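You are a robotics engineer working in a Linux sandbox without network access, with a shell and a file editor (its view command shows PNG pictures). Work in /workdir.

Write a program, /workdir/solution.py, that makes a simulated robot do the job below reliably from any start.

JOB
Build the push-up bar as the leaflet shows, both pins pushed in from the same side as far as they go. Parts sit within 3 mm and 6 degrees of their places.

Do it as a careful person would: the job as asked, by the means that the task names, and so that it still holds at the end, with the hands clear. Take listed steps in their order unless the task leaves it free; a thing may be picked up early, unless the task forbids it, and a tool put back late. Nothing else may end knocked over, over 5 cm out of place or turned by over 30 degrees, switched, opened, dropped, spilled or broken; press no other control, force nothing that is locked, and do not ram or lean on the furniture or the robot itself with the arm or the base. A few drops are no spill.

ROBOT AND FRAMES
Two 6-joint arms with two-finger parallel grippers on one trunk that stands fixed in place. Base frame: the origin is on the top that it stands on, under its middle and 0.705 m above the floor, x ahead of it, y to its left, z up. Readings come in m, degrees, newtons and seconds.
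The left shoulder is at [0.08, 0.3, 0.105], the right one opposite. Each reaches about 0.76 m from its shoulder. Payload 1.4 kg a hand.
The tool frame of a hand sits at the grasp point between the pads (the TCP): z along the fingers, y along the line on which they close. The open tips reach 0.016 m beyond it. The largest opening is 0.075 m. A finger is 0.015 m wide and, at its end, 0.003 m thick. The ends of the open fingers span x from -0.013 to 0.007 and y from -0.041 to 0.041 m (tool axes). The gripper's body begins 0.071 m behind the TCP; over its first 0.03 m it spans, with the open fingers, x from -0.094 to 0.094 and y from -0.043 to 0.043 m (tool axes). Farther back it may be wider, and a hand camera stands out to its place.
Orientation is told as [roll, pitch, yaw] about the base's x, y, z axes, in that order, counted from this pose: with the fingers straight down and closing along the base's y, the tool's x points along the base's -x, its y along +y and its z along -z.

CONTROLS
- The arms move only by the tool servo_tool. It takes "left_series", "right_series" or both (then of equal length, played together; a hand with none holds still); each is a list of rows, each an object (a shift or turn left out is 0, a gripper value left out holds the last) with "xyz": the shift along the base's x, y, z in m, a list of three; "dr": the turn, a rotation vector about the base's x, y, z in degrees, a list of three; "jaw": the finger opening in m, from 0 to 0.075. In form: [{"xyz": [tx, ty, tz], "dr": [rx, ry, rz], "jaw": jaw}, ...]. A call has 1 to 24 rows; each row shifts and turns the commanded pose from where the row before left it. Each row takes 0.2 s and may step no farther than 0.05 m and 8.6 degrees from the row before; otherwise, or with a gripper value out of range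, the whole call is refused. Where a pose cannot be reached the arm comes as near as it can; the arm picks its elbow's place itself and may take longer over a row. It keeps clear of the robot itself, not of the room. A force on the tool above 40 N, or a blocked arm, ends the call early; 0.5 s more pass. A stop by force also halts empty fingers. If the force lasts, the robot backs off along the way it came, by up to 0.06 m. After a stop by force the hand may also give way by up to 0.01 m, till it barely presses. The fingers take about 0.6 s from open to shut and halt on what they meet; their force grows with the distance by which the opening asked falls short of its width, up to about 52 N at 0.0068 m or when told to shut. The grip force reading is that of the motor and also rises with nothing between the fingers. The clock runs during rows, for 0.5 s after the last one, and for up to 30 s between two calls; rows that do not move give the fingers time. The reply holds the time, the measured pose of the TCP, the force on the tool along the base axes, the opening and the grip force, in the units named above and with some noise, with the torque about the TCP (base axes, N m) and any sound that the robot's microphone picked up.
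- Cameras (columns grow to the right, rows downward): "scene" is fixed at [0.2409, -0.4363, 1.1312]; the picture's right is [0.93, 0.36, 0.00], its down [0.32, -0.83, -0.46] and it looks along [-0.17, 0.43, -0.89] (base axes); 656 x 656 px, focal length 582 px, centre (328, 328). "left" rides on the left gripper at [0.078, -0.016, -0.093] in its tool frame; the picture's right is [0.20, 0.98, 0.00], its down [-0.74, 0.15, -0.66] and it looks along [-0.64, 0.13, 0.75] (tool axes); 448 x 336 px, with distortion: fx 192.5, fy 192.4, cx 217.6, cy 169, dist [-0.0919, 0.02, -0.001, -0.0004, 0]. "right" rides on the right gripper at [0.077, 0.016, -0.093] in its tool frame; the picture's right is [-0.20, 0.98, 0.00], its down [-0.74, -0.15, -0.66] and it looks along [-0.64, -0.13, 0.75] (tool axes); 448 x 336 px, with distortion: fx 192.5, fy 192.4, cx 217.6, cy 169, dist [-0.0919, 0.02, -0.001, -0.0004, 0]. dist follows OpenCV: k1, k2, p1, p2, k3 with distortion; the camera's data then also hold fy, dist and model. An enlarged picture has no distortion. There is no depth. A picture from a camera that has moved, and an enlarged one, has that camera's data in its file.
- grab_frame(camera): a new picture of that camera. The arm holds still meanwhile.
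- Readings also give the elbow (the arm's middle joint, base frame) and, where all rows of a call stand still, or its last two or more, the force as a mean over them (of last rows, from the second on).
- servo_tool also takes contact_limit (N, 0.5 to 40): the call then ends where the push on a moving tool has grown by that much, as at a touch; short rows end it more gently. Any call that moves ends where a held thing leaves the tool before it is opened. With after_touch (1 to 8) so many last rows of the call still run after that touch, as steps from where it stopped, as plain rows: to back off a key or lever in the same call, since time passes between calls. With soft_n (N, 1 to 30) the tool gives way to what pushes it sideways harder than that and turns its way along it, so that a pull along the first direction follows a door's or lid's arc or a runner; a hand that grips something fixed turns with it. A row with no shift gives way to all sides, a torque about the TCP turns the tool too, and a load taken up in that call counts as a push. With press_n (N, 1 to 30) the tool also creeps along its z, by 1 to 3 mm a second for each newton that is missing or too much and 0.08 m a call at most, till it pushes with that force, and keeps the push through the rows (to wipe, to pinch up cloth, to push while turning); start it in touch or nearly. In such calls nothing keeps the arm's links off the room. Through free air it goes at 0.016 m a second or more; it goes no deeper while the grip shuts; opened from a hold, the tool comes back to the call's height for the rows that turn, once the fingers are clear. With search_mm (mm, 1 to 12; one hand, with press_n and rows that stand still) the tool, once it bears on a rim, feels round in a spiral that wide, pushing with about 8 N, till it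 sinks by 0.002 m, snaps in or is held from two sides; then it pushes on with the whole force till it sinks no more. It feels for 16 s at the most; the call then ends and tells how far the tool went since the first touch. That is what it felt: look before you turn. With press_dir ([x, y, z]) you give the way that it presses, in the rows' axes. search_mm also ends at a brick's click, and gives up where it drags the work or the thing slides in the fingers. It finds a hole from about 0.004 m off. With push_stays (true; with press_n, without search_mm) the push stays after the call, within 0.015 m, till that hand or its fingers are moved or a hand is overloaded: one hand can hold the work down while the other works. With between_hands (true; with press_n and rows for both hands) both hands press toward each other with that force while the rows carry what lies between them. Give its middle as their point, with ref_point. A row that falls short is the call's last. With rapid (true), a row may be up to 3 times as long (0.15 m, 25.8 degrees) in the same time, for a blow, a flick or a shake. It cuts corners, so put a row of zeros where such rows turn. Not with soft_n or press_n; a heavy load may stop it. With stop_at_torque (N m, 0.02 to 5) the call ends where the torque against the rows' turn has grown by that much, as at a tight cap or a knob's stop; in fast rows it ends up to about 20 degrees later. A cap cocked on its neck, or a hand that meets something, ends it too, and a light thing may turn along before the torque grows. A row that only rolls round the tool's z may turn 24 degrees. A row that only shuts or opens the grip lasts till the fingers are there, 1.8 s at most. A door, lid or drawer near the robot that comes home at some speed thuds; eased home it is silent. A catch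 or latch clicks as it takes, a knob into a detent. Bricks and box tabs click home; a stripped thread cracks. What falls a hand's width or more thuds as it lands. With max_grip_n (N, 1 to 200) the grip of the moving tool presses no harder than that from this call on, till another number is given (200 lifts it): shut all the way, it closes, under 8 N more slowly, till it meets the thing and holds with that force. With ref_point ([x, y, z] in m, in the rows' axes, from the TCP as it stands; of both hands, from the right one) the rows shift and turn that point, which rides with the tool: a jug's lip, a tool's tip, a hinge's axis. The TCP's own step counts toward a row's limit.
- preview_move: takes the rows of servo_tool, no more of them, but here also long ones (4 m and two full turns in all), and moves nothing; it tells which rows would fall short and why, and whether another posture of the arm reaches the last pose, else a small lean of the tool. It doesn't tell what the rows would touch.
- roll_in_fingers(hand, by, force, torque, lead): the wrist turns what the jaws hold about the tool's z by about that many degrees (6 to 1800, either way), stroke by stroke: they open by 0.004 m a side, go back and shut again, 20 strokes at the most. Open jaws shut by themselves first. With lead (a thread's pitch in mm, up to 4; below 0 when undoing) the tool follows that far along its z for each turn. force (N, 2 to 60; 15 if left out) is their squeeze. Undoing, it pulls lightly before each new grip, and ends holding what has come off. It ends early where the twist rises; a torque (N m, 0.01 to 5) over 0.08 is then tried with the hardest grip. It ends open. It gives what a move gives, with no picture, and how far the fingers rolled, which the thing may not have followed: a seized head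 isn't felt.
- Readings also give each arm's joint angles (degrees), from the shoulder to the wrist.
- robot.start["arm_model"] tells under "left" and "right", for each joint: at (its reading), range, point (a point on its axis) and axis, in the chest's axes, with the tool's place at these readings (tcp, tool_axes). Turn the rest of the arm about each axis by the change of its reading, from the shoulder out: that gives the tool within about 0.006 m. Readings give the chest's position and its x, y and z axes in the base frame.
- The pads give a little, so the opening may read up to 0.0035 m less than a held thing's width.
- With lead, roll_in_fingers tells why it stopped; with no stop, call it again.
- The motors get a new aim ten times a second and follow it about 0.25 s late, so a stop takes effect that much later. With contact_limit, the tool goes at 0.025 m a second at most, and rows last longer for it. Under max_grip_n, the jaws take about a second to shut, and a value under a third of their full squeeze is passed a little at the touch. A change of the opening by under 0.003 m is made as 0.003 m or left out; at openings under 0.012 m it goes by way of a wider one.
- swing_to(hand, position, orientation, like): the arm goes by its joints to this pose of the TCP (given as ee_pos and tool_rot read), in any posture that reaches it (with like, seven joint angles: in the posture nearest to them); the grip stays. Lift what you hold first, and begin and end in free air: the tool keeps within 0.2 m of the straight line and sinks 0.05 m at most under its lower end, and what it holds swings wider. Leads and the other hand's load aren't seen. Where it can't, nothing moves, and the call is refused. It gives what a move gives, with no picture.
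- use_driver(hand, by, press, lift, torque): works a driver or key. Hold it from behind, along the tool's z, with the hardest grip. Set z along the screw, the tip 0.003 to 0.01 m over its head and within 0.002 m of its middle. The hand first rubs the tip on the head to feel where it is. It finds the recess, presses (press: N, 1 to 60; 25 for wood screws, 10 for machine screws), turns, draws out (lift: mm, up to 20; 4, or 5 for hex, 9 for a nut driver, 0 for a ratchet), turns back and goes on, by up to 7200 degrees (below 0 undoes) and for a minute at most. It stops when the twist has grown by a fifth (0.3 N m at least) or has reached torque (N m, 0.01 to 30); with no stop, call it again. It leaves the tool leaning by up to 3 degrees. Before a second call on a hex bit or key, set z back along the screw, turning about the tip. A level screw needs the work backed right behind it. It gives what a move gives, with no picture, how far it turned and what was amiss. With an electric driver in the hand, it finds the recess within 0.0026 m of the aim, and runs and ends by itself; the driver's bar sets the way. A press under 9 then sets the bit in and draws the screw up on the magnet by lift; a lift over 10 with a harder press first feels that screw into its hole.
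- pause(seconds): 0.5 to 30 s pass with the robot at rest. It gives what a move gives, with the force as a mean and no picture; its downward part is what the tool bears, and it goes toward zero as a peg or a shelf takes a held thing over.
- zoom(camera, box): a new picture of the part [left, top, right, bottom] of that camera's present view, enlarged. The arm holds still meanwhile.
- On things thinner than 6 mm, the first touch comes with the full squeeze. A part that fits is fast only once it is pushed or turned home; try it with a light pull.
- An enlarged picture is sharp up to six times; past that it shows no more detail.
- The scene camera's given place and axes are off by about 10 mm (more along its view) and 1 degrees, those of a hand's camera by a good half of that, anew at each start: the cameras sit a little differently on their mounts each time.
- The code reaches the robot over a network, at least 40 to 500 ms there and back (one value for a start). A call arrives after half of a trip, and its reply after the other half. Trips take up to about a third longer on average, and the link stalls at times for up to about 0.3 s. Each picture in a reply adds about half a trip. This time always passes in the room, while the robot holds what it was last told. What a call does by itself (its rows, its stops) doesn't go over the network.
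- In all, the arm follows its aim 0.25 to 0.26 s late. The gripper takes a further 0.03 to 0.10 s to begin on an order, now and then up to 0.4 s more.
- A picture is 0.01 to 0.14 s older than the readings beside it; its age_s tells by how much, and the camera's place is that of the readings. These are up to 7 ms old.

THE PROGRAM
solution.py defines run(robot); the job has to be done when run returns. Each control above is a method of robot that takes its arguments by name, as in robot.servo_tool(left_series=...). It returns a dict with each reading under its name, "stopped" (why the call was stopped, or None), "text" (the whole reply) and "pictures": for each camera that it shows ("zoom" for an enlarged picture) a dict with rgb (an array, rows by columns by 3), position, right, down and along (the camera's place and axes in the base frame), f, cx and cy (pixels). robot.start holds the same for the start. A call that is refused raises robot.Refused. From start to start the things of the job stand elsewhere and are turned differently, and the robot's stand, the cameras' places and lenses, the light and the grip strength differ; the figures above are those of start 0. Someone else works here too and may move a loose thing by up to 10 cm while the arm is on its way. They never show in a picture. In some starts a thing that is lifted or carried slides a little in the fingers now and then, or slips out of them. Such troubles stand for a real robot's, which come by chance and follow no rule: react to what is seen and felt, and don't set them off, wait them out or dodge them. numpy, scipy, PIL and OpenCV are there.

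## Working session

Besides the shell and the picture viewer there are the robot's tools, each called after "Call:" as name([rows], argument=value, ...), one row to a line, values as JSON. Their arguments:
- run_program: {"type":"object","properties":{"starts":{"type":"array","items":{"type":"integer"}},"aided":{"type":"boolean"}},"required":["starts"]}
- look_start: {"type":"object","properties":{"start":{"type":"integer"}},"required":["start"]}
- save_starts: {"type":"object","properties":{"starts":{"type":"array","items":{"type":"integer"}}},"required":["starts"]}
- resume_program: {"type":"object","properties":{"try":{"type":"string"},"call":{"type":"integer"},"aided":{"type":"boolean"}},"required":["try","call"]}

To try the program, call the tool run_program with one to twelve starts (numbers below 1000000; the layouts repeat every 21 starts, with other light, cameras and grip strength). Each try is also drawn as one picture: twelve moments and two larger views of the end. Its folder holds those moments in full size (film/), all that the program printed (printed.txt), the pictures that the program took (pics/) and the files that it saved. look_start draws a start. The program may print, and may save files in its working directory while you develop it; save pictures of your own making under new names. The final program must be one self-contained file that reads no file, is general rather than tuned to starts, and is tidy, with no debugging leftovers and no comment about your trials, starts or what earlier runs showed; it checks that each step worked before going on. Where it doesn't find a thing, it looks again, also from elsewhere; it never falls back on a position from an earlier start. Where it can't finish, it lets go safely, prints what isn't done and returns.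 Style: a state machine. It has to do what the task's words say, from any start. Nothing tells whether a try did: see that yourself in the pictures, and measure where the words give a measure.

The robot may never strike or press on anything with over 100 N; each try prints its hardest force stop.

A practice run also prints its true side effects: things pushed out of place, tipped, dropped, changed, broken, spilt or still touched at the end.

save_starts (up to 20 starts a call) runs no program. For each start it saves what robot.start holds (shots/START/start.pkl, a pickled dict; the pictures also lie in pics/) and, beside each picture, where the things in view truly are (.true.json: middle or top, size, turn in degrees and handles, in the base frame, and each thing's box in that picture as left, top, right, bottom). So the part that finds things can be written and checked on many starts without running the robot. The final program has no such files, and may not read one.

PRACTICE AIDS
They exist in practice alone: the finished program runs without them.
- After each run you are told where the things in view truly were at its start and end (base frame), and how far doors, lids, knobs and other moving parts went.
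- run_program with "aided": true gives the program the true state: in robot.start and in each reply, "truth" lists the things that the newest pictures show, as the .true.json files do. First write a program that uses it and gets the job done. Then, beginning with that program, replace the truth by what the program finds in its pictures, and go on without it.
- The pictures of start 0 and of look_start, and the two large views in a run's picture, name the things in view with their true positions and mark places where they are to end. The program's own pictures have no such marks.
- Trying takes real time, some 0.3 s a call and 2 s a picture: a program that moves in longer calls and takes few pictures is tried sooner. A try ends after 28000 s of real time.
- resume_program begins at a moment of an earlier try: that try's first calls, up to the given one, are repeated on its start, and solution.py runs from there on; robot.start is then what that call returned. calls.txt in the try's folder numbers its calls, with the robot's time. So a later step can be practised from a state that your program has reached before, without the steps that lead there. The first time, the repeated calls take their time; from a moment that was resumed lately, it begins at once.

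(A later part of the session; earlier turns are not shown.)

```bash
cd /workdir; cat src/vis.py src/dev.py src/devrun.py src/x5.py tmp/ed.py tmp/rp.py tmp/sum.py
```

```text
# ---------------------------------------------------------------- pictures

FAINT = 3.0
GAMMA = 2.2


def camera_pose(data):
    axes = np.array([data["right"], data["down"], data["along"]], float).T
    return pose(data["position"], Rotation.from_matrix(axes).as_matrix())


def project(camera, f, centre, points):
    """Pixels and depths of points in the base frame."""
    local = apply(inv(camera.pose), points)
    depth = np.maximum(local[..., 2], 1e-3)
    return local[..., :2] * (f / depth[..., None]) + centre, local[..., 2]


def doubled(normals):
    """Directions with their angles doubled, so that opposite ones are alike."""
    return np.c_[normals[:, 0] ** 2 - normals[:, 1] ** 2, 2 * normals[:, 0] * normals[:, 1]]


class Picture:
    def __init__(self, data, camera):
        self.camera, self.rgb = camera, np.asarray(data["rgb"])
        self.f, self.centre = data["f"], np.array([data["cx"], data["cy"]]) - 0.5
        self.size = np.array(self.rgb.shape[1::-1])
        values = self.rgb.astype(np.float32)
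        self.tone = cv2.GaussianBlur(np.sqrt(values + 12) * 20, (0, 0), 0.8)
        self.light = cv2.GaussianBlur((values / 255) ** GAMMA, (0, 0), 0.8)
        self.fields = {}

    def project(self, points):
        return project(self.camera, self.f, self.centre, points)

    def gloss(self, body):
        """By how many pixels reflections may displace the edges of a body."""
        return body.shape.gloss * self.f / np.linalg.norm((body.pose - self.camera.pose)[:3, 3])

    def shows(self, points, solids, owner=None):
        pixels, depth = self.project(points)
        shown = ((pixels > 3) & (pixels < self.size - 4)).all(-1) & (depth > 0.02)
        if shown.any():
            shown[shown] = ~solids.hide(self.camera, points[shown], owner)
        return shown

    def outline(self, body, solids, spacing=5.0, whole=False):
        """Points along the visible edges of a body, and their directions, in its own frame.
        With whole, also those beyond the picture's border."""
        edges, where = body.shape.edges, body.pose
        sight = apply(inv(where), self.camera.pose[:3, 3]) - (edges[:, :3] + edges[:, 3:6]) / 2
        sight /= np.linalg.norm(sight, axis=1)[:, None]
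        one, two = (edges[:, 6:9] * sight).sum(1), (edges[:, 9:12] * sight).sum(1)
        edges = edges[np.where(edges[:, 12] > 0, one * two < 0, np.maximum(one, two) > 0.08)]
        a, b = edges[:, :3], edges[:, 3:6]
        pixels, depth = self.project(apply(where, [a, b]))
        lengths = np.linalg.norm(pixels[1] - pixels[0], axis=1) * (depth.min(0) > 0.02)
        counts = np.diff(np.round(np.r_[0, np.cumsum(np.minimum(lengths, 1000) / spacing)])).astype(int)
        which = np.repeat(np.arange(len(edges)), counts)
        share = (np.arange(len(which)) - np.repeat(np.cumsum(counts) - counts, counts) + 0.5) / counts[which]
        points, ways = a[which] + share[:, None] * (b - a)[which], (b - a)[which]
        placed = apply(where, points)
        keep = ~solids.hide(self.camera, placed, body) if whole else self.shows(placed, solids, body)
        return points[keep], ways[keep] / np.linalg.norm(ways[keep], axis=1)[:, None]

    def normals(self, body, points, ways):
        where = body.pose
        pixels = self.project(apply(where, points))[0]
        along = self.project(apply(where, points + 1e-4 * ways))[0] - pixels
        along /= np.maximum(np.linalg.norm(along, axis=1), 1e-9)[:, None]
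        return pixels, np.c_[-along[:, 1], along[:, 0]]

    def edges_near(self, pixels, normals, reach):
        """For each pixel, the offset along its normal to the likeliest edge, and its contrast.
        Edges are placed by the light itself, where blur moves them to neither side."""
        span, pitch = math.ceil(reach) + 2, 0.5 if reach < 8 else 1.0
        steps = np.arange(-span, span + 0.1, pitch)
        line = pixels[:, None] + steps[None, :, None] * normals[:, None]
        side = 1.5 * np.c_[normals[:, 1], -normals[:, 0]][:, None]

        def slopes(image):
            profile = sum(cv2.remap(image, (line + k * side).astype(np.float32), None, cv2.INTER_LINEAR,
                                    borderMode=cv2.BORDER_REPLICATE) for k in (-1, 0, 1))
            return np.linalg.norm(profile[:, 2:] - profile[:, :-2], axis=2) / (6 * pitch)

        slope, contrast = slopes(self.light), slopes(self.tone)[:, 1:-1]
        left, mid, right, steps = slope[:, :-2], slope[:, 1:-1], slope[:, 2:], steps[2:-2]
        contrast *= (mid >= left) & (mid > right)
        best = np.arange(len(pixels)), (contrast / (contrast + 12) * np.exp(-(steps / reach) ** 2)).argmax(1)
        left, mid, right = left[best], mid[best], right[best]
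        fine = np.clip(0.5 * (right - left) / np.maximum(2 * mid - left - right, 1e-9), -1, 1)
        return steps[best[1]] + pitch * fine, contrast[best]

    def rivalled(self, points, normals, offsets, solids):
        """Which of the edges found at these offsets from some points may belong to other solids."""
        depth = self.project(points)[1]
        step = normals @ self.camera.pose[:3, :2].T * (depth / self.f)[:, None]
        beside = np.vstack([points + step * (offsets + side)[:, None] for side in (-2, 2)])
        return solids.hide(self.camera, beside).reshape(2, -1).any(0)

    def field(self, shrink):
        """Direction (as a doubled angle) and strength of the edges, in a smaller picture."""
        if shrink not in self.fields:
            small = cv2.resize(self.tone, None, fx=1 / shrink, fy=1 / shrink, interpolation=cv2.INTER_AREA)
            small = cv2.GaussianBlur(small, (0, 0), 0.7)
            gx, gy = cv2.Scharr(small, -1, 1, 0) / 32, cv2.Scharr(small, -1, 0, 1) / 32
            xx, yy, xy = (gx * gx).sum(2), (gy * gy).sum(2), (gx * gy).sum(2)
            power = xx + yy + 1e-6
            scale = np.sqrt(power) / (np.sqrt(power) + 12) / power
            self.fields[shrink] = np.dstack([xx - yy, 2 * xy]) * scale[..., None]
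        return self.fields[shrink]

    def reader(self, field, shrink, covers):
        """A function that reads a shrunk field at pixels; blank outside it and behind the covers."""
        open_view = np.ones(field.shape[:2], np.uint8)
        for body in covers:
            for hull in body.shape.hulls if body is not self.camera else []:
                pixels, depth = self.project(apply(body.pose, hull))
                if depth.min() > 0.01:
                    cv2.fillConvexPoly(open_view, cv2.convexHull((pixels / shrink).astype(np.int32)), 0)
        field = np.pad(field * open_view[..., None], ((1, 1), (1, 1), (0, 0))).astype(np.float32)

        def read(pixels):
            cells = np.clip((pixels + 0.5) / shrink + 1, 0, np.array(field.shape[1::-1]) - 1).astype(int)
            return field[cells[..., 1], cells[..., 0]]

        return read


def strain(twist, doubt):
    """The squared length of twists, counted in standard deviations."""
    return (twist @ np.linalg.inv(doubt) * twist).sum(-1)


def say(ways):
    """Weights for the edge points of a body, which give each of its three directions about the same say."""
    axes = np.abs(ways).argmax(1)
    return 1 / (np.bincount(axes, minlength=3)[axes] + 15.0)


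def explore(picture, bodies, mover, doubt, blockers, chance):
    """Moves a body, within a covariance, to where the edges of the bodies suit a picture best.
    A swarm of guesses is thinned out and scattered anew over ever finer pictures."""
    where, carrier, shrinks = mover.pose, mover in picture.camera.chain(), (6, 6, 4, 4, 3, 3, 2, 2, 1.5, 1.5)
    covers = [body for body in blockers if carrier and mover in body.chain()]
    solids, samples = Solids([body for body in blockers if body not in covers] or bodies), []
    for body in bodies:
        points, ways = picture.outline(body, solids, whole=True)
        pixels, normals = picture.normals(body, points, ways)
        near = (np.abs(pixels - picture.size / 2) < 0.6 * picture.size).all(1)
        samples += [*np.c_[apply(inv(where) @ body.pose, points[near]), doubled(normals[near]), say(ways[near])]]
    if len(samples) < 8:
        return
    shares = np.cumsum([sample[5] for sample in samples])
    samples = np.array(samples)[np.searchsorted(shares / shares[-1], (np.arange(150) + 0.5) / 150)]
    points, directions = samples[:, :3], samples[:, 3:5] * shares[-1] / 150
    readers = {shrink: picture.reader(picture.field(shrink), shrink, covers) for shrink in set(shrinks)}
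    swarm = chance.multivariate_normal(np.zeros(6), doubt, 4000)
    for shrink in shrinks:
        shifts, turns = swarm[:, None, :3], Rotation.from_rotvec(swarm[:, 3:]).as_matrix()
        moved = (points - shifts) @ turns if carrier else points @ turns.transpose(0, 2, 1) + shifts
        score = np.einsum("spc,pc->s", readers[shrink](picture.project(apply(where, moved))[0]), directions)
        best = swarm[np.argsort(0.03 * np.sqrt(strain(swarm, doubt)) - score)[:100]]
        a, b, c = best[chance.integers(len(best), size=(3, 1200))]
        swarm = np.vstack([best, a + 0.6 * (b - c)])
    mover.local = nudged(mover.local, swarm[0])


def sample(views, blockers, spacing=6.0):
    """For each pair of a picture and a body: its visible edge points, and the solids foreign to it."""
    solids = Solids(blockers)
    rivals = {root: Solids(others) for root in {body.chain()[-1] for _, body in views}
              for others in [[other for other in blockers if root not in other.chain()]] if others}
    return [(picture, body, points, ways, rivals.get(body.chain()[-1])) for picture, body in views
            for points, ways in [picture.outline(body, solids, spacing)] if len(points)]


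def pair_up(samples, reach):
    """Gives each sampled point the edge next to it in its picture, and a weight."""
    pairs = []
    for picture, body, points, ways, rivals in samples:
        pixels, normals = picture.normals(body, points, ways)
        offset, contrast = picture.edges_near(pixels, normals, max(reach, picture.gloss(body)))
        weight = (contrast > FAINT) * contrast / (contrast + 10)
        if rivals:
            weight *= ~picture.rivalled(apply(body.pose, points), normals, offset, rivals)
        pairs.append((picture, body, points, pixels + offset[:, None] * normals, normals, weight))
    return pairs


def settle(pairs, free, priors, tolerance):
    """Moves the free bodies so that paired points near their edges; those that miss by more than
    the tolerance count little. free maps a body to its covariance about its prior pose, which
    gives way to clear evidence. The new covariances are returned."""
    order = list(free)
    for _ in range(2):
        offs = [twist_to(priors[body], body.local) for body in order]
        matrix = block_diag(*(np.linalg.inv(free[body]) / (1 + strain(off, free[body]) / 15)
                              for body, off in zip(order, offs)))
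        pull = -matrix @ np.concatenate(offs)
        for picture, body, points, targets, normals, weight in pairs:
            rows, miss = sensitivity(picture, body, points, targets, normals, order)
            trust = weight / (1 + (miss / max(tolerance, picture.gloss(body))) ** 2) ** 2
            matrix += rows.T @ (rows * trust[:, None])
            pull += rows.T @ (miss * trust)
        for body, step in zip(order, np.linalg.solve(matrix, pull).reshape(-1, 6)):
            body.local = nudged(body.local, step)
    covariance = np.linalg.inv(matrix)
    return {body: covariance[6 * k:6 * k + 6, 6 * k:6 * k + 6] for k, body in enumerate(order)}


def fit(pictures, bodies, free, blockers, reaches=(6, 4, 3, 3, 2, 2), priors=None, spacing=6.0):
    """Draws the edges of the bodies onto the edges of the pictures that are near them."""
    priors = priors or {body: body.local for body in free}
    for round_, reach in enumerate(reaches):
        if round_ % 2 == 0:
            samples = sample(list(itertools.product(pictures, bodies)), blockers, spacing)
        doubts = settle(pair_up(samples, reach), free, priors, 0.3 * reach)
    return doubts


def sensitivity(picture, body, points, targets, normals, order):
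    """How edge points move along their normals as the free bodies move, and how far they miss."""
    world = apply(body.pose, points)
    pixels, depth = picture.project(world)
    grade = np.c_[normals * picture.f, -((pixels - picture.centre) * normals).sum(1)]
    grade = (grade / np.maximum(depth, 0.01)[:, None]) @ picture.camera.pose[:3, :3].T
    rows = np.zeros((len(world), 6 * len(order)))
    for sign, chain in ((1, body.chain()), (-1, picture.camera.chain())):
        for link in chain:
            if link in order:
                k, where = 6 * order.index(link), link.pose
                rows[:, k:k + 3] += sign * grade @ where[:3, :3]
                rows[:, k + 3:k + 6] += sign * np.cross(world - where[:3, 3], grade) @ where[:3, :3]
    return rows, ((targets - pixels) * normals).sum(1)


def evidence(pictures, bodies, blockers):
    """For each picture and each body that it shows: how surely each of the body's visible edge
    points lies on an edge, and their weights."""
    solids, found = Solids(blockers), {}
    for picture, body in itertools.product(pictures, bodies):
        points, ways = picture.outline(body, solids)
        if len(points):
            slack = max(1.3, 1.3 * picture.gloss(body))
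            offset, contrast = picture.edges_near(*picture.normals(body, points, ways), slack + 1.7)
            found[picture, body] = np.exp(-(offset / slack) ** 4) * np.clip(contrast / 3 - 0.7, 0, 1), say(ways)
    return found


def agreement(marks):
    """The weighted share of hits in some evidence."""
    return sum(hits @ weights for hits, weights in marks) / (sum(weights.sum() for _, weights in marks) + 1e-9)


def support(pictures, bodies, blockers):
    """The share of the bodies' visible edge points that lie on an edge, and their number."""
    hits = np.concatenate([[], *(hits for hits, _ in evidence(pictures, bodies, blockers).values())])
    return hits.sum() / max(len(hits), 1), len(hits)


class Match:
    """Fits free bodies so that some bodies suit some pictures. What a picture then does not bear
    out is sought in that picture alone, ever more widely, and the fit is redone with what is found."""
    SEARCHES = [(1.0, 0.88), (2.0, 0.82), (3.0, 0.76), (1.5, 0.66), (4.0, 0.6), (5.0, 0.5)]    # width, fair share
    SURPRISE = spread(3, 0.8)       # how far a body is sought beyond its covariance

    def __init__(self, pictures, bodies, free, blockers, fixed=()):
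        self.pictures, self.bodies, self.free, self.blockers = pictures, bodies, free, blockers
        self.priors = {body: body.local for body in free}
        self.chance, self.merit = np.random.default_rng(0), -math.inf
        self.refine((6, 4, 3, 3, 2, 2))
        movers = [body for body in free if body not in fixed]
        for (width, fair), picture, mover in itertools.product(self.SEARCHES, pictures, movers):
            carrier = mover in picture.camera.chain()
< truncated lines 278-285 >
... self.bodies, self.free, self.blockers, reaches, self.priors)
        found = evidence(self.pictures, self.bodies, self.blockers)
        merit = sum(max(0, (hits - 0.45) @ weights) for hits, weights in found.values()) - 0.06 * sum(
            math.log(1 + strain(twist_to(self.priors[body], body.local), doubt) / 15)
            for body, doubt in self.free.items())
        if merit > self.merit:
            self.merit, self.doubts, self.evidence = merit, doubts, found
            self.best = {body: body.local for body in self.free}
        for body, local in self.best.items():
            body.local = local

    def search(self, picture, group, mover, width, before):
        leeway = width ** 2 * (self.free[mover] + self.SURPRISE)
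        explore(picture, group, mover, leeway, self.blockers, self.chance)
        fit([picture], group, {mover: leeway}, self.blockers, (3, 3, 2, 2))
        better = agreement(evidence([picture], group, self.blockers).values()) > max(before + 0.04, 0.5)
        views = [(picture, body) for body in group]
        pairs = pair_up(sample(views, self.blockers), 2) if better else []
        mover.local = self.best[mover]
        if better:
            sure = [view for view, marks in self.evidence.items() if view not in views and agreement([marks]) > 0.65]
            pairs += pair_up(sample(sure, self.blockers), 2)
            for tolerance in (1000, 1000, 3):
                settle(pairs, self.free, self.priors, tolerance)
            self.refine((3, 3, 2, 2))

# ---------------------------------------------------------------- dev helpers
import pickle as _pickle, time as _time, traceback as _tb
np.set_printoptions(precision=2, suppress=True, linewidth=200)
class Rec:
    """records every call"""
    def __init__(self, robot):
        self._r = robot; self.start = robot.start; self.Refused = robot.Refused; self.log = [("start", {}, self._strip(robot.start))]
    def _strip(self, r):
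        out = dict(r)
        out["pictures"] = {k: {a: b for a, b in p.items() if a != "rgb"} for k, p in r.get("pictures", {}).items()}
        return out
    def __getattr__(self, name):
        if name.startswith('__'): raise AttributeError(name)
        def f(**kw):
            try:
                r = getattr(self._r, name)(**kw)
            except self.Refused as e:
                self.log.append((name, kw, {"refused": str(e)})); raise
            self.log.append((name, kw, self._strip(r)))
            return r
        return f
    def save(self):
        _pickle.dump(self.log, open("log.pkl", "wb"))
def truth(r, name):
    return [o for o in r["truth"] if o["name"] == name]
def tool_frame(yaw, lean=0.0, side=0.0):
    return turn(EZ, yaw) @ turn(EY, -lean) @ turn(EX, side) @ TOOL_DOWN
def mmdeg(t): return np.r_[t[:3]*1000, np.degrees(t[3:])]
def draw(p,bodies,blockers,k=1,spacing=4):
    im=cv2.resize(np.ascontiguousarray(p.rgb[:,:,::-1]),None,fx=k,fy=k,interpolation=cv2.INTER_CUBIC); so=Solids(blockers)
    for b in bodies:
        pts,ways=p.outline(b,so,spacing)
        if not len(pts): continue
        px,n=p.normals(b,pts,ways); off,c=p.edges_near(px,n,3)
        for (u,v),o,cc in zip(px,off,c):
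            cv2.circle(im,(int(round(((u+.5)*k-.5)*16)),int(round(((v+.5)*k-.5)*16))),14,(0,255,0) if abs(o)<1.2 and cc>FAINT else (255,0,255),-1,cv2.LINE_AA,4)
    return im

# ---------------------------------------------------------------- dev run
import sys as _sys, types as _types, os as _os
_m=_types.ModuleType('_sol'); _sys.modules['_sol']=_m
for _k,_v in list(globals().items()):
    if isinstance(_v,type) and _v.__module__==__name__: _v.__module__='_sol'; setattr(_m,_k,_v)
class _P(_pickle.Pickler):
    def persistent_id(self,o): return 'robot' if isinstance(o,Rec) else None
_N=[0]; _REC=[None]
def _pget(self): return (dict(rgb=self.rgb,f=self.f,cx=self.centre[0]+.5,cy=self.centre[1]+.5),self.camera)
Picture.__getstate__=_pget; Picture.__setstate__=lambda self,s:self.__init__(*s)
import builtins as _b
def print(*a,**k):
    with open('dev.txt','a') as f: _b.print(*a,file=f)
    if any(w in str(a[0]) for w in ('SETBACK','Not done','is built')): _b.print(*a)
def _n(): return _N[0]+len(_REC[0].log)-1
def _truth(): 
    return next((r['truth'] for _,_,r in _REC[0].log[::-1] if r.get('truth')),None)
def _errs(things,limit=1.2):
    s=''; tr=_truth()
    for t in (things if tr else []):
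        c=(lambda p:(p.min(0)+p.max(0))/2)(np.vstack(t.shape.hulls)); c=apply(t.pose,c)*1000
        o=[o for o in tr if t.name in o['name']]
        if o:
            o=min(o,key=lambda o:np.linalg.norm(np.array(o['centre'])*1000-c)); e=c-np.array(o['centre'])*1000
            if np.abs(e).max()>limit: s+=' ERR%s%s'%(t.name[:3],_v(e))
    return s
def _v(a): return '('+' '.join('%.1f'%x for x in a)+')'
_refit=World.refit
def _refit2(self,arms,ps,loose):
    t0=_time.process_time(); b4={b:b.local for b in [*loose,self.sole,self.tray]}; e0=[a.drift.error(a.q) for a in arms]
    out=_refit(self,arms,ps,loose); bl=self.blockers(); th=self.things()
    s='   #%d'%_n()
    for p in ps: s+=' [%s'%p.camera.name[0]+''.join(' %s%.0f/%d'%(t.name[0],100*r[0],r[1]) for t in th for r in [support([p],[t],bl)] if r[1]>12)+']'
    for a,e in zip(arms,e0):
        d=mmdeg(a.drift.error(a.q)-e)
        if np.abs(d).max()>1: s+=' d%s%s'%(a.hand[0].upper(),_v(d))
    for b in b4:
        d=mmdeg(twist_to(b4[b],b.local))
        if np.abs(d).max()>1: s+=' d%s%s'%(b.name[:4],_v(d))
    s+=_errs([t for t in th if t is not self.tray and (t.parent is not self.tray or t in loose)],1.6)
    if out: s+=' MISSING '+','.join(b.name for b in out)
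    print(s,'%.0fs'%(_time.process_time()-t0))
    ims=[draw(p,th,bl) for p in ps]; H=max(i.shape[0] for i in ims)
    cv2.imwrite('look_%03d.jpg'%_n(),np.hstack([cv2.resize(i,(i.shape[1]*H//i.shape[0],H)) for i in ims]))
    return out
World.refit=_refit2
_sight=Job.sight
def _sight2(self):
    o=_sight(self); t=self.target; w=nearest_twin(t.kind,self.part.pose,t.back(0))
    print('      short %.1f aside %.1f turned %.1f'%(o[0]*1000,o[1]*1000,o[2]),_v(1000*apply(inv(t.body.pose)@w@inv(t.lying),-t.depth*EZ)[:2]),'w%.1f'%(1000*self.arm.width))
    return o
Job.sight=_sight2
_ep=Job.expect_part
def _ep2(self,seated=False):
    _ep(self,seated)
    if seated: print('      seated %.1f'%(1000*self.target.offset(self.part)[0]))
Job.expect_part=_ep2
_confirm=World.confirm
def _confirm2(self,t):
    b4=t.local; o=_confirm(self,t); d=mmdeg(twist_to(b4,t.local))
    if t in self.known and (not o or np.abs(d).max()>0): print('   confirm#%d'%_n(),t.name,o,_v(d))
    return o
World.confirm=_confirm2
_find=World.find
def _find2(self,t,p,c,r,arm=None,hints=()):
    t0=_time.process_time(); o=_find(self,t,p,c,r,arm,hints)
    print('   find#%d'%_n(),t.name,p.camera.name,_v(c*1000),'->',o and _v(t.pose[:3,3]*1000)+_v(t.pose[:3,2])+' %.2f'%support([o],[t],self.blockers())[0],'%.0fs'%(_time.process_time()-t0))
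    if o: cv2.imwrite('find_%03d.jpg'%_n(),draw(o,self.things(),self.blockers()))
    return o
World.find=_find2
_step=Job.step
def _step2(self,state):
    if state.name in ('SURVEY','FETCH','CARRY','RECOVER'): _P(open('ck_%03d_%s.pkl'%(_n(),state.name),'wb')).dump((self,state.name))
    t0=_time.process_time()
    print('%s #%d t=%.0f'%(state.name,_n(),self.arm.reply['clock']))
    if 'before' in globals(): before(self,state)
    if _time.time()-_T0>DEV_MINUTES*60 or max(a.reply['clock'] for a in self.world.arms.values())>DEV_CLOCK: print('SETBACK dev time guard'); return State.DONE
    try: new=_step(self,state)
    except Exception as e:
        print('  SETBACK #%d'%_n(),type(e).__name__,e)
        if not isinstance(e,Setback): print('SETBACK',_tb.format_exc())
        if len(self.setbacks)>=DEV_SETBACKS: return State.DONE
        raise
    if state is State.CHOOSE and new is not State.INSPECT:
        T=self.part.pose@self.grasp.pose; print('  plan',self.arm.hand,self.part.name,'->',self.target.name,'z in part',_v(self.grasp.pose[:3,2]),'%.0fs'%(_time.process_time()-t0))
    if state is State.WAKE: print('  mounts',[_v(mmdeg(twist_to(a.mount,a.camera.local))) for a in self.world.arms.values()])
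    if state in (State.SURVEY,State.INSPECT): print('  ',[(t.name,_v(t.pose[:3,3]*1000),round(math.degrees(math.atan2(t.pose[1,0],t.pose[0,0])),1)) for t in (self.world.sole,self.world.tray)],[bool(s.part) for s in self.seats],_errs(self.world.things()))
    if state is State.CHECK: print('  released',_errs([self.part],0))
    return new
Job.step=_step2
DEV_SETBACKS=8; DEV_MINUTES=160; DEV_CLOCK=1200; _T0=_time.time()
def run(robot):
    robot=Rec(robot); _REC[0]=robot
    try:
        if RESUME and robot.start['clock']>0:
            class U(_pickle.Unpickler):
                def persistent_load(self,i): return robot
            job,state=U(open(RESUME,'rb')).load(); _N[0]=int(RESUME.split('ck_')[1][:3]); state=State[state]
            if 'patch' in globals(): state=patch(job,state)
            job.run(state)
        else: Job(robot).run()
    finally: robot.save()
# practice only: lets parts fall on the way, to exercise the recovery
DEV_SETBACKS=15; DEV_CLOCK=1500; DEV_MINUTES=170
_R={}; _DROP=[None]
_fetch=Job.fetch; _play=Arm.play; _letgo=Job.let_go; _bo=Job.back_out
def _plan_drops(job):
    if not _R:
        rng=_R['rng']=np.random.default_rng(int(job.robot.start['pictures']['scene']['rgb'].sum()))
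        _R['upright']=[0,0]; _R['upright'][rng.integers(2)]=1; _R['grip bar']=[1]
        _R['pin']=[0]*6; 
        for k in rng.choice([0,1,2,3,4],2,replace=False,p=[.2,.3,.15,.15,.2]): _R['pin'][k]=1
    return _R
def _bo2(self):
    if self.holding() and _R.get('armed'):
        _R['armed']=False; L=_R[self.part.name]
        if L and L.pop(0): _DROP[0]=[self,int(_R['rng'].integers(7,38))]
    return _bo(self)
def _fetch2(self):
    _plan_drops(self)['armed']=True
    try: return _fetch(self)
    finally: _R['armed']=False
def _play2(self,commands,jaw=None):
    d=_DROP[0]
    if d and (not d[0].holding() or d[0].target.is_entered_by(d[0].part)): _DROP[0]=d=None
    if not d or d[0].arm is not self or jaw is not None: return _play(self,commands,jaw)
    if len(commands)<d[1]:
        d[1]-=len(commands); return _play(self,commands)
    job,k=d; _DROP[0]=None; k0=max(0,k-24)
    if k0: _play(self,commands[:k0])
    poses=[self.command,*commands[k0:k]]
    rows=[{"xyz":(b[:3,3]-a[:3,3]).tolist(),"dr":np.degrees(rotvec(b[:3,:3]@a[:3,:3].T)).tolist()} for a,b in zip(poses,poses[1:])]
    rows[max(0,len(rows)-2)]['jaw']=float(min(0.075,job.grasp.width+0.014))
    self.note(self.robot.servo_tool(**{self.hand+'_series':rows})); self.command=poses[-1]
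    print('   DROP at',_v(1000*job.part.pose[:3,3])); self.grip(0.0)
    raise Setback('dropped on purpose')
def _letgo2(self):
    _DROP[0]=None; return _letgo(self)
Job.fetch=_fetch2; Arm.play=_play2; Job.let_go=_letgo2; Job.back_out=_bo2
def sub(path, old, new):
    path='/workdir/src/%s.py'%path; s=open(path).read(); assert s.count(old)==1,(path,old,s.count(old)); open(path,'w').write(s.replace(old,new))
def cut(path,a,b,new):
    path='/workdir/src/%s.py'%path; s=open(path).read(); i=s.index(a); j=s.index(b,i) if b else len(s); open(path,'w').write(s[:i]+new+s[j:])
"""replay helpers"""
exec(open('/workdir/tmp/lib.py').read())
import types
_m=types.ModuleType('_sol'); sys.modules['_sol']=_m
for _k,_v in list(globals().items()):
    if isinstance(_v,type): setattr(_m,_k,_v)
class Replay:
    class Refused(Exception): pass
    def __init__(self,run,at=0):
        self.dir=glob.glob('runs/%03d_*'%run)[0] if isinstance(run,int) else run
        self.log=pickle.load(open(self.dir+'/log.pkl','rb'))
        js=sorted(glob.glob(self.dir+'/pics/*.json')); pool=[(j,json.load(open(j))) for j in js if 'true' not in j]
        self.files={}
        for i,(name,kw,r) in enumerate(self.log):
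            for k,p in r.get('pictures',{}).items():
                for j,d in pool:
                    if j.endswith('_%s.json'%k) and abs(d['f']-p['f'])<.02 and abs(d['cx']-p['cx'])<.02 and np.abs(np.subtract(d['position'],p['position'])).max()<1e-4:
                        self.files[i,k]=j[:-5]+'.png'; pool.remove((j,d)); break
        self.n=at; self.start=self.reply(0)
    def reply(self,i):
        r=dict(self.log[i][2]); r['pictures']={k:dict(p,rgb=cv2.imread(self.files[i,k])[:,:,::-1].copy()) for k,p in r.get('pictures',{}).items() if (i,k) in self.files}
        return r
    def __getattr__(self,name):
        if name.startswith('__'): raise AttributeError(name)
        def f(**kw):
            self.n+=1
            assert self.log[self.n][0]==name,(self.n,self.log[self.n][0],name)
            return self.reply(self.n)
        return f
def load(run,n,base=0):
    """job at checkpoint n of a run, with a replaying robot (base: first call of a resumed run)"""
    rb=Replay(run,n-base)
    class U(pickle.Unpickler):
        def persistent_load(self,i): return rb
    job,state=U(open(sorted(glob.glob(rb.dir+'/ck_%03d_*.pkl'%n))[-1],'rb')).load()
    return job,State[state],rb
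def ck(run,n,state='*'):
    class U(pickle.Unpickler):
        def persistent_load(self,i): return None
    return U(open(sorted(glob.glob('runs/%s/ck_%03d_%s.pkl'%(run,n,state)))[-1],'rb')).load()[0]
def who(pl,q,width,bodies,load=()):
    """which body is nearest"""
    tool=nudged(forward(pl.arm.hand,q),pl.arm.drift.error(q))
    far=Body('far',Shape().solid(corners((9,10),(9,10),(9,10))))
    out=[(Planner(pl.arm,[b],[far]).rate_joints(q,tool,width,load),b.name) for b in bodies]
    return min(out)
Picture.__setstate__=lambda self,s:self.__init__(*s) if isinstance(s,tuple) else self.__dict__.update(s)
"""short account of runs"""
import sys,glob,re
for pat in sys.argv[1:]:
  for d in sorted(glob.glob('/workdir/runs/%s*'%pat)):
    try: L=open(d+'/dev.txt').read().split('\n')
    except FileNotFoundError: continue
    out=d.split('/')[-1]+':'; st=''
    for l in L:
        m=re.match(r'([A-Z_]+) #(\d+)',l)
        if m:
            st=m[1]
            if st in('ENTER','PUSH','LAY','SURVEY','PRESS','INSPECT'): out+=' '+(st[0] if st!='PRESS' else 'Pr')
        elif m:=re.match(r'\s+plan (\w)\w+ (\w+).*-> (.*) z in',l): out+='\n  %s %s>%s'%(m[1],m[2][:3],m[3][:3])
        elif m:=re.match(r'\s+short (\S+) aside (\S+)',l):
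            if st=='ENTER': out+=' %.0f/%s'%(float(m[1]),m[2])
            elif st=='PUSH': out+=' '+m[1]
        elif m:=re.match(r'\s+seated (\S+)',l): out+=' ='+m[1]
        elif 'SETBACK' in l: out+=' !!'+l.strip()[8:90].replace('Setback ','')
        elif 'MISSING' in l: out+=' (miss%s %s)'%(l.split()[0],l.split('MISSING')[1].split()[0])
        elif 'find#' in l and 't=' not in l and int(re.search(r'#(\d+)',l)[1])>14: out+=' {%s}'%re.sub(r'\(.*?\) ','',l.strip(),count=1)[4:70]
        elif 'confirm' in l and 'False' in l: out+=' {%s}'%l.strip()[7:].split('(')[0]
        elif 'built' in l: out+=' BUILT'
        elif 'Not done' in l: out+=l
    print(out)
```

```bash
cd /workdir; python tmp/sum.py 025_start13 025_start10 025_start3 025_start6 025_start8 | cut -c1-420; cat tmp/a1.py
```

```text
025_start13: S
  l upr>fir !!#35 dropped on purpose !!#38 the right arm was stopped: out of reach S {#46 tray False } {#47 tray scene -> (392.7 -34.4 1.3)(-0.0 -0.0 1.0) 0.85 4s}
  l upr>fir E 21/24.6 16/4.0 18/2.1 20/2.6 20/2.6 21/2.0 22/1.6 7/0.9 P 0.7 =0.4
  l upr>sec E 19/1.2 21/0.4 8/0.5 P 1.5 =0.4
  r gri>gri !!#141 dropped on purpose S {#156 grip bar scene -> None 29s} {#161 grip bar scene -> None 32s} {#163 grip bar scene -> (258.2 -109.1 41.1)(-0.2 0.1 -1.0) 0.94 9s}
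  r gri>gri E 45/1.7 46/0.9 35/2.9 P 36.0 !!#190 the grip bar does not go home !!#192 no clear way for the left arm S
  r gri>gri E 47/0.8 34/3.3 P 35.8 35.7 35.7 36.4 !!#222 the grip bar does not go home !!#223 the place for the grip bar is out of reach S
  r gri>spo L =0.0
  l gri>gri E 43/2.9 44/0.4 36/2.2 P 35.4 38.1 !!#279 the grip bar does not go home E 45/1.9 45/0.6 33/0.9 P 20.0 9.0 0.8 =-0.1
  l pin>spo !!#321 dropped on purpose S {#333 pin scene -> (445.6 4.7 60.7)(-0.1 -0.0 1.0) 0.98 3s}
  l pin>fir E 61/6.1 61/3.7 61/1.5 60/0.8 48/0.7 P 34.2 21.4 8.0 0.1 Pr =9.4 =0.2 =0.2
  r pin>sec !!#421 dropped on purpose S {#435 pin scene -> None 6s} {#439 pin scene -> None 6s} {#443 pin scene -> None 7s} {#448 pin scene -> None 14s} {#457 pin left -> None 18s} {#467 pin right -> None 2s} {#477 pin right -> None 4s} {#487 pin right -> None 8s} {#496 pin left -> None 19s} !!#497 the pin is nowhere to be seenNot done: second pin (the pin is nowhere to be seen).
025_start10: S
  l upr>fir E 19/2.1 22/1.3 8/0.9 P 1.0 =1.1
  l upr>sec !!#71 dropped on purpose S {#86 upright scene -> None 34s} {#91 upright scene -> None 35s} {#96 upright scene -> None 31s} {#101 upright scene -> None 71s} {#110 upright left -> None 33s} {#120 upright left -> (290.9 197.8 27.1)(-0.9 -0.4 -0.0) 0.98 37s}
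  l upr>spo !!#128 the left arm was stopped: out of reach S !!#140 no way to bring the upright to its place S !!#148 no way to bring the upright to its place S !!#156 no way to bring the upright to its placeNot done: second upright, grip bar, first pin, second pin (no way to bring the upright to its place).
025_start3: S
  l upr>fir !!#34 the place for the upright is out of reach !!#34 the place for the upright is out of reach S
  l upr>spo !!#43 dropped on purpose S {#55 upright scene -> (211.6 -11.8 38.9)(-0.2 -1.0 0.0) 0.90 34s}
  r upr>spo L =0.1
  r upr>fir E 19/1.0 9/1.1 P 0.1 =0.0
  l upr>sec E 18/4.0 23/0.7 8/0.4 P 1.5 =-0.1
  l gri>gri !!#154 dropped on purpose S {#169 grip bar scene -> None 28s} {#174 grip bar scene -> None 28s} {#183 grip bar left -> None 21s} {#194 grip bar left -> None 28s} {#204 grip bar right -> None 32s} {#214 grip bar right -> None 23s} {#224 grip bar left -> None 19s} !!#226 the grip bar is nowhere to be seen S {#238 grip bar scene -> None 22s} {#243 grip bar scene -> None 20s} {#252 grip bar left -> None 17s} 
025_start6: S
  l upr>fir !!#33 dropped on purpose S {#45 upright scene -> (247.1 76.8 39.1)(1.0 -0.2 -0.0) 0.91 28s}
  l upr>spo L =0.4
  l upr>fir E 16/1.6 24/2.9 22/1.2 8/0.6 P 0.4 =0.5
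  l upr>sec E 19/1.0 8/0.5 P 0.8 =0.5
  l gri>gri !!#149 dropped on purpose S {#161 grip bar scene -> (288.0 -106.5 18.4)(0.0 -0.0 1.0) 0.92 6s}
  r gri>gri E 46/2.3 45/0.5 35/2.3 P 37.2 !!#194 the grip bar does not go home E 48/0.6 31/0.7 P 17.9 0.8 =0.4
  l pin>spo !!#242 dropped on purpose S {#257 pin scene -> (501.3 106.0 18.0)(-0.6 0.7 0.3) 0.73 14s}
  l pin>spo L =-0.0
  l pin>fir E 60/5.4 62/2.5 61/1.8 61/1.3 49/0.9 P 35.9 22.1 10.1 -0.3 Pr =0.2 =0.0 =0.1
  l pin>spo !!#360 dropped on purpose S {#375 pin scene -> (491.2 258.3 12.9)(0.9 -0.4 0.1) 0.80 12s}
  l pin>sec E 60/2.8 61/1.2 49/1.0 P 35.9 23.6 10.5 0.1 Pr =0.5 =-0.1 =-0.0 I BUILT
025_start8: S
  l upr>fir E 19/1.5 21/0.6 7/0.5 P 0.1 =0.4
  l upr>sec E 20/0.7 !!#74 dropped on purpose E 17/1.4 22/0.6 7/0.4 P 0.8 =0.7
  l gri>gri !!#123 dropped on purpose S {#134 grip bar scene -> (552.0 200.6 22.9)(0.5 -0.6 0.6) 0.92 5s}
  l gri>gri E 38/2.7 44/1.8 44/1.9 44/1.3 35/2.1 P 34.8 34.8 34.8 34.8 !!#180 the grip bar does not go home E 48/1.7 45/0.6 33/0.5 P 18.7 4.5 0.9 =0.3
  l pin>spo !!#237 dropped on purpose S {#252 pin scene -> (518.7 237.6 12.9)(-0.2 -1.0 0.1) 0.78 13s}
  l pin>fir !!#264 dropped on purpose S {#279 pin scene -> (559.0 57.1 8.9)(0.9 -0.3 0.1) 0.85 11s}
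  l pin>spo L =-0.5
  l pin>fir E 62/7.9 60/4.7 60/2.0 61/2.1 61/1.7 61/0.7 49/0.6 P 36.7 23.2 11.0 0.0 Pr =0.1 =-0.0 =-0.1
  l pin>spo L =0.1
  l pin>sec E 61/5.2 60/0.6 50/0.6 P 36.3 22.8 10.3 0.3 Pr =0.6 =-0.0 =0.0 I BUILT
exec(open('/workdir/tmp/rp.py').read())
j=ck('025_start1',82,'SURVEY'); h=j.helper; pl=j.planner(h); g=j.parking(h)
print(j.arm.hand,h.hand,[b.name for b in dict.fromkeys(pl.room.owners)],[b.name for b in dict.fromkeys(pl.mate.owners)])
bodies=list(dict.fromkeys(pl.room.owners+pl.mate.owners))
far=Body('far',Shape().solid(corners((9,10),(9,10),(9,10))))
for q in (h.q,g):
    print([(b.name,round(Planner(h,[b],[far]).rate_joints(q,forward('right',q),h.width),1)) for b in bodies], forward('right',q)[:3,3])
print([(b.name,b.pose[:3,3]) for b in j.arm.bodies])
```

```bash
cd /workdir; for r in 025_start13 025_start6 025_start8; do echo == $r; awk '/plan .* grip bar -> grip/{p=1} /plan .* pin/{p=0} p' runs/$r/dev.txt | grep -v '^   confirm' | grep -E -B1 'short' | grep -v '^--' | cut -c1-230 | head -44; done
```

```text
== 025_start13
   #177 [r s100/35 t90/152 u99/15 g90/97 p93/21 p93/22] [s s85/302 t94/124 u94/190 u86/133 g87/201] dR(-5.5 5.3 4.0 -0.0 -0.2 0.3) dhold(-1.7 0.1 0.5 0.1 -0.0 -0.0) dsock(-0.1 0.3 0.1 -0.0 0.0 -1.3) 3s
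      short 61.8 aside 7.0 turned 2.0 (6.5 -2.0) w34.9
   #180 [r s100/38 t96/159 g96/96 p85/22 p98/23] [s s86/302 t94/124 u90/190 u84/123 g86/176] dR(0.2 1.2 0.8 0.3 -0.0 -0.3) dsock(-0.1 0.3 0.0 -0.0 0.1 -1.3) 1s
      short 45.3 aside 1.7 turned 0.7 (-0.0 1.3) w34.9
   #184 [r s100/37 t94/161 g96/97 p85/22 p92/23] [s s87/302 t94/124 u93/188 u84/100 g89/176] dsock(-0.1 0.3 0.0 -0.0 0.1 -1.3) 1s
      short 45.9 aside 0.9 turned 1.1 (0.4 0.6) w34.9
   #187 [r s100/38 t93/151 g95/96 p84/22 p97/23] [s s84/301 t94/124 u91/177 u88/92 g84/174] dR(0.4 -1.0 0.5 -0.1 0.1 0.2) dsock(-0.1 0.3 0.1 -0.0 0.1 -1.3) 1s
      short 35.1 aside 2.9 turned 1.6 (-2.6 0.7) w34.9
   #190 [r s100/37 t95/145 u95/16 g83/97 p95/21 p92/22] [s s84/301 t94/124 u93/179 u88/92 g85/190] dhold(-0.5 0.1 -0.2 0.3 4.9 -0.0) dsock(-0.1 0.3 0.1 -0.2 0.1 -1.1) 2s
      short 36.0 aside 5.8 turned 5.0 (-5.4 0.2) w34.9
   #204 [r s100/34 t95/158 u98/14 g96/105 p84/22 p95/23] [s s85/302 t93/124 u94/176 u82/153 g88/188] dR(0.2 1.4 0.1 -0.2 -0.3 0.1) 2s
      short 65.9 aside 4.1 turned 0.4 (-2.2 2.9) w34.9
   #207 [r s100/37 t96/163 u100/15 g93/112 p87/23 p91/24] [s s86/302 t94/124 u92/187 u83/120 g89/180] dhold(0.2 -0.2 0.3 -1.1 0.2 0.3) 2s
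      short 46.8 aside 0.8 turned 1.0 (-0.2 0.4) w34.9
   #210 [r s100/37 t96/157 g93/111 p83/22 p88/23] [s s86/302 t93/124 u92/174 u86/107 g83/179] 2s
      short 34.5 aside 3.3 turned 1.2 (-3.1 0.9) w34.9
   #213 [r s100/37 t96/147 u94/19 g83/114 p82/22 p82/22] [s s85/301 t94/124 u91/177 u87/88 g83/187] dhold(-0.4 -0.0 0.3 0.1 5.8 0.1) 2s
      short 35.8 aside 7.1 turned 6.1 (-6.2 -0.4) w34.9
   #216 [r s100/36 t96/140 u100/14 g89/123 p79/23 p91/23] [s s86/301 t94/124 u92/169 u85/120 g83/201] dhold(0.1 0.1 -0.4 0.4 4.3 0.0) 2s
      short 35.7 aside 5.8 turned 4.1 (-5.2 -1.0) w34.9
   #219 [r s100/32 t90/110 u100/15 g90/159 p78/22 p97/23] [s s87/301 t93/124 u93/153 u85/125 g84/197] dhold(-1.2 -0.1 0.3 -0.7 4.6 0.2) 2s
      short 35.7 aside 5.4 turned 4.0 (-5.1 -0.1) w34.9
   #222 [r s100/29 t86/53 u100/16 g85/107 p74/22 p87/22] [s s87/301 t94/124 u94/145 u84/130 g86/184] dhold(0.3 -0.0 -0.6 0.2 4.8 0.1) 3s
      short 36.4 aside 5.8 turned 4.3 (-5.3 -0.5) w34.9
   #234 [r t96/121 u87/55 g96/122 p67/27 p82/18] [s s91/148 t98/280 u85/264 g88/223] dR(1.7 -0.8 6.2 0.6 0.5 -0.5) 2s
      short 17.6 aside 5.7 turned 2.2 (0.3 -5.7) w34.9
   #237 [r s52/30 t89/130 u91/79 g95/125 p71/26 p84/21] [s s87/148 t98/277 u87/266 g87/227] ERRupr(-0.8 1.7 -0.1) 2s
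      short 7.4 aside 1.9 turned 0.2 (-1.9 0.2) w34.9
   #263 [l s96/37 t70/34 u83/28 g83/201] [s s89/299 t96/128 u92/183 u86/142 g85/235] dL(-0.7 -1.4 2.1 0.2 0.1 -0.1) 3s
      short 64.5 aside 4.6 turned 0.9 (1.5 2.7) w34.9
   #266 [l s91/39 t70/34 u81/39 g82/202] [s s88/302 t94/124 u90/197 u87/142 g81/220] dL(-1.3 -1.6 0.9 0.2 -0.1 0.2) 3s
      short 43.1 aside 2.9 turned 1.0 (0.8 2.6) w34.9
   #270 [l s90/39 t65/35 u85/38 g82/199] [s s89/302 t94/124 u91/186 u86/135 g84/225] 2s
      short 43.5 aside 0.4 turned 0.5 (0.1 -0.2) w34.9
   #273 [l s86/40 t69/34 u85/46 g81/199] [s s88/304 t94/124 u94/188 u92/132 g84/230] 2s
      short 35.7 aside 2.2 turned 0.5 (1.9 -0.8) w34.9
   #276 [l s91/39 t65/34 u81/48 g79/202] [s s89/305 t94/124 u91/187 u89/129 g82/234] dhold(-0.1 0.0 -0.1 0.1 1.2 -0.1) 4s
      short 35.4 aside 2.6 turned 1.0 (1.7 -1.4) w34.9
   #279 [l s87/38 t74/27 u78/14 u83/54 g77/202] [s s88/317 t94/124 u84/180 u89/133 g90/191] dhold(-1.0 0.2 -0.6 1.0 8.0 -0.6) dsock(-0.3 -0.1 0.0 1.5 0.1 0.0) 4s
      short 38.1 aside 8.3 turned 8.2 (6.6 -1.5) w35.2
   #283 [l s95/35 t94/24 u100/13 u84/18 g77/229] [s s88/303 t94/124 u92/183 u82/138 g85/207] 2s
      short 66.8 aside 3.6 turned 1.2 (1.8 2.9) w34.9
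   #286 [l s93/35 t73/24 u84/43 g79/215] [s s88/302 t93/124 u95/196 u85/123 g86/204] 2s
      short 44.8 aside 1.9 turned 0.4 (0.8 1.4) w34.9
== 025_start6
   #181 [r s98/45 u78/26 g80/135] [s s98/214 t85/184 u95/68 u98/123 g94/91] 2s
      short 63.3 aside 3.2 turned 1.5 (-2.2 -1.6) w34.8
   #184 [r s98/37 u94/45 g81/135] [s s98/216 t84/190 u98/58 u91/129 g93/93] 2s
      short 45.6 aside 2.3 turned 0.9 (-1.2 -1.4) w34.8
   #188 [r s99/37 u93/39 g78/134] [s s98/216 t85/189 u98/55 u89/131 g94/89] 2s
      short 45.4 aside 0.5 turned 0.1 (-0.2 0.3) w34.8
   #191 [r s100/36 u82/60 g82/137] [s s97/218 t81/191 u96/51 u92/134 g87/90] dhold(0.1 0.1 0.4 1.2 0.3 -0.2) 3s
      short 35.3 aside 2.3 turned 0.9 (-2.1 -0.6) w34.8
   #194 [r s100/34 u87/66 g78/142] [s s97/218 t83/193 u98/40 u87/140 g92/70] dhold(-0.4 0.0 -1.2 0.7 5.4 -0.5) 2s
      short 37.2 aside 5.8 turned 5.1 (-5.3 0.2) w34.8
   #203 [r s97/45 t82/21 u96/19 g84/156] [l s98/122 u82/24 u80/81 g85/56] [s s97/221 t85/184 u96/61 u97/122 g94/91] dR(1.1 -0.1 1.3 -0.3 0.2 -0.1) 5s
      short 64.7 aside 2.3 turned 1.1 (-2.2 -0.7) w34.8
   #207 [r s100/39 t77/17 u90/38 g79/157] [l s97/127 u83/25 u87/83 g88/65] [s s96/221 t84/185 u96/62 u88/126 g90/92] dR(-1.3 -1.0 -0.4 -0.0 -0.1 0.1) ERRsol(0.7 0.4 1.6) 4s
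      short 47.8 aside 0.6 turned 0.9 (-0.3 0.1) w34.8
   #211 [r s98/36 t81/14 u76/62 g82/153] [l s96/132 u83/25 u88/83 g86/72] [s s99/220 t84/190 u95/60 u89/131 g92/86] ERRsol(0.7 0.4 1.7) 6s
      short 31.4 aside 0.7 turned 1.0 (0.5 -0.4) w34.8
   #215 [r s100/31 u96/87 g82/126] [l s97/131 u78/23 u81/80 g86/72] [s s97/219 t85/191 u95/49 u88/133 g83/81] ERRsol(0.7 0.4 1.7) 8s
      short 17.9 aside 1.3 turned 0.2 (0.6 0.9) w34.8
   #219 [r s96/29 u87/143 g87/96] [l s97/131 u80/21 u88/75 g94/65] [s s97/223 t82/197 u98/40 u82/166 g85/70] ERRsol(0.7 0.4 1.8) 4s
      short 0.8 aside 0.5 turned 0.3 (0.4 0.2) w34.8
== 025_start8
   #150 [l s94/121 u89/110 g87/121] [s s99/251 t56/97 u87/162 u87/146 g88/274] dL(-0.9 2.6 0.4 -0.0 -0.1 0.2) dhold(-0.8 -0.2 -0.6 -1.1 -0.7 -0.5) 3s
      short 60.1 aside 10.4 turned 2.6 (1.0 8.0) w34.9
   #153 [l s94/113 u81/97 g79/119] [s s99/250 t81/82 u91/139 u83/142 g85/265] dtray(1.3 0.2 0.0 0.0 0.0 -0.2) 4s
      short 38.2 aside 2.7 turned 2.1 (-1.3 2.0) w34.9
   #157 [l s94/112 u84/103 g85/118] [s s99/250 t82/81 u88/133 u80/142 g89/271] 3s
      short 43.6 aside 1.8 turned 1.3 (-1.6 -0.1) w34.9
   #161 [l s94/112 u84/103 g84/118] [s s99/250 t82/81 u87/133 u77/142 g88/273] 3s
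      short 43.5 aside 1.9 turned 0.5 (-1.0 -0.9) w34.9
   #165 [l s92/111 u85/102 g84/117] [s s99/250 t82/81 u89/137 u83/132 g87/273] 2s
      short 44.5 aside 1.3 turned 0.3 (-1.1 -0.2) w34.9
   #168 [l s94/108 u79/99 g85/118] [s s98/249 t82/81 u93/129 u90/122 g86/271] dL(1.0 -0.4 0.5 0.1 0.1 0.1) 3s
      short 35.4 aside 2.1 turned 0.6 (-0.6 -1.7) w34.9
   #171 [l s90/102 u85/100 g87/105] [s s99/249 t82/81 u91/124 u86/116 g83/268] dL(1.1 -0.1 0.5 0.2 0.1 0.1) dsock(0.2 -0.4 0.6 2.5 0.1 0.2) dsock(0.4 -0.2 -0.1 2.6 0.0 0.4) 4s
      short 34.8 aside 7.5 turned 3.1 (0.7 -6.9) w34.9
   #174 [l s93/104 u86/90 g86/106] [s s98/248 t82/81 u87/129 u80/126 g82/272] dL(-1.5 0.3 -0.3 0.1 -0.1 0.1) dsock(0.1 -0.3 0.4 1.8 -0.0 0.3) dsock(0.4 -0.3 -0.1 2.9 0.6 0.3) ERRupr(-0.1 -0.0 -2.3) 3s
      short 34.8 aside 7.9 turned 3.3 (2.9 -6.0) w34.9
   #177 [l s96/105 u89/91 g86/106] [s s98/248 t82/81 u90/120 u81/125 g84/271] dsock(0.2 -0.3 0.3 1.5 -0.0 0.2) dsock(0.4 -0.3 -0.1 2.8 0.4 0.4) 3s
      short 34.8 aside 7.9 turned 3.5 (2.9 -5.8) w34.9
   #180 [l s96/105 u85/92 g85/105] [s s98/248 t82/81 u90/119 u80/126 g84/271] dsock(0.2 -0.4 0.3 1.5 0.0 0.1) dsock(0.4 -0.3 -0.1 2.7 0.4 0.3) 4s
      short 34.8 aside 7.5 turned 3.5 (2.7 -5.6) w34.9
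   #189 [l s93/119 u90/130 g88/121] [r s87/142 t58/52 u91/176 u94/86 g89/59 p75/18] [s s98/129 t82/82 u86/135 g88/175] dL(-0.0 1.6 0.2 -0.6 -0.1 -0.2) 4s
      short 64.2 aside 1.6 turned 0.9 (-0.2 0.6) w34.9
   #193 [l s95/112 u90/103 g89/118] [r s89/159 t63/49 u91/176 u94/87 g91/76 p65/18] [s s97/129 t85/98 u84/126 g93/159] dL(-0.2 -1.6 0.2 0.1 0.0 0.1) 3s
      short 47.8 aside 1.7 turned 0.7 (1.2 -0.8) w34.9
   #198 [l s97/112 u86/98 g88/117] [r s88/158 t56/49 u88/157 u94/90 g91/78 p75/18] [s s98/130 t85/98 u85/130 g87/156] 4s
      short 44.8 aside 0.6 turned 0.5 (0.2 0.2) w34.9
   #202 [l s93/110 u78/95 g87/103] [r s88/162 t61/53 u94/149 u94/91 g94/76 p81/18] [s s98/129 t84/99 u84/129 g79/152] 7s
      short 33.0 aside 0.5 turned 0.3 (-0.3 0.3) w34.9
   #206 [l s96/108 u91/90 g87/94] [r s89/160 t55/49 u94/142 u94/92 g94/86 p77/17] [s s98/130 t84/99 u85/125 g85/123] 5s
      short 18.7 aside 0.6 turned 0.3 (0.6 -0.0) w34.9
   #210 [l s98/112 u97/96 g90/92] [r s89/163 t59/54 u93/150 u91/84 g88/98 p65/18] [s s98/129 t84/99 u91/136 g89/100] dL(-1.1 0.0 -0.1 0.1 -0.1 -0.1) 4s
      short 4.5 aside 0.9 turned 0.3 (0.7 0.4) w34.9
   #214 [l s99/110 u98/94 g84/84] [r s87/162 t59/49 u91/153 u92/82 g86/88 p77/18] [s s98/129 t84/99 u87/146 g86/97] 5s
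      short 0.9 aside 1.5 turned 1.2 (0.6 -1.2) w34.9
```

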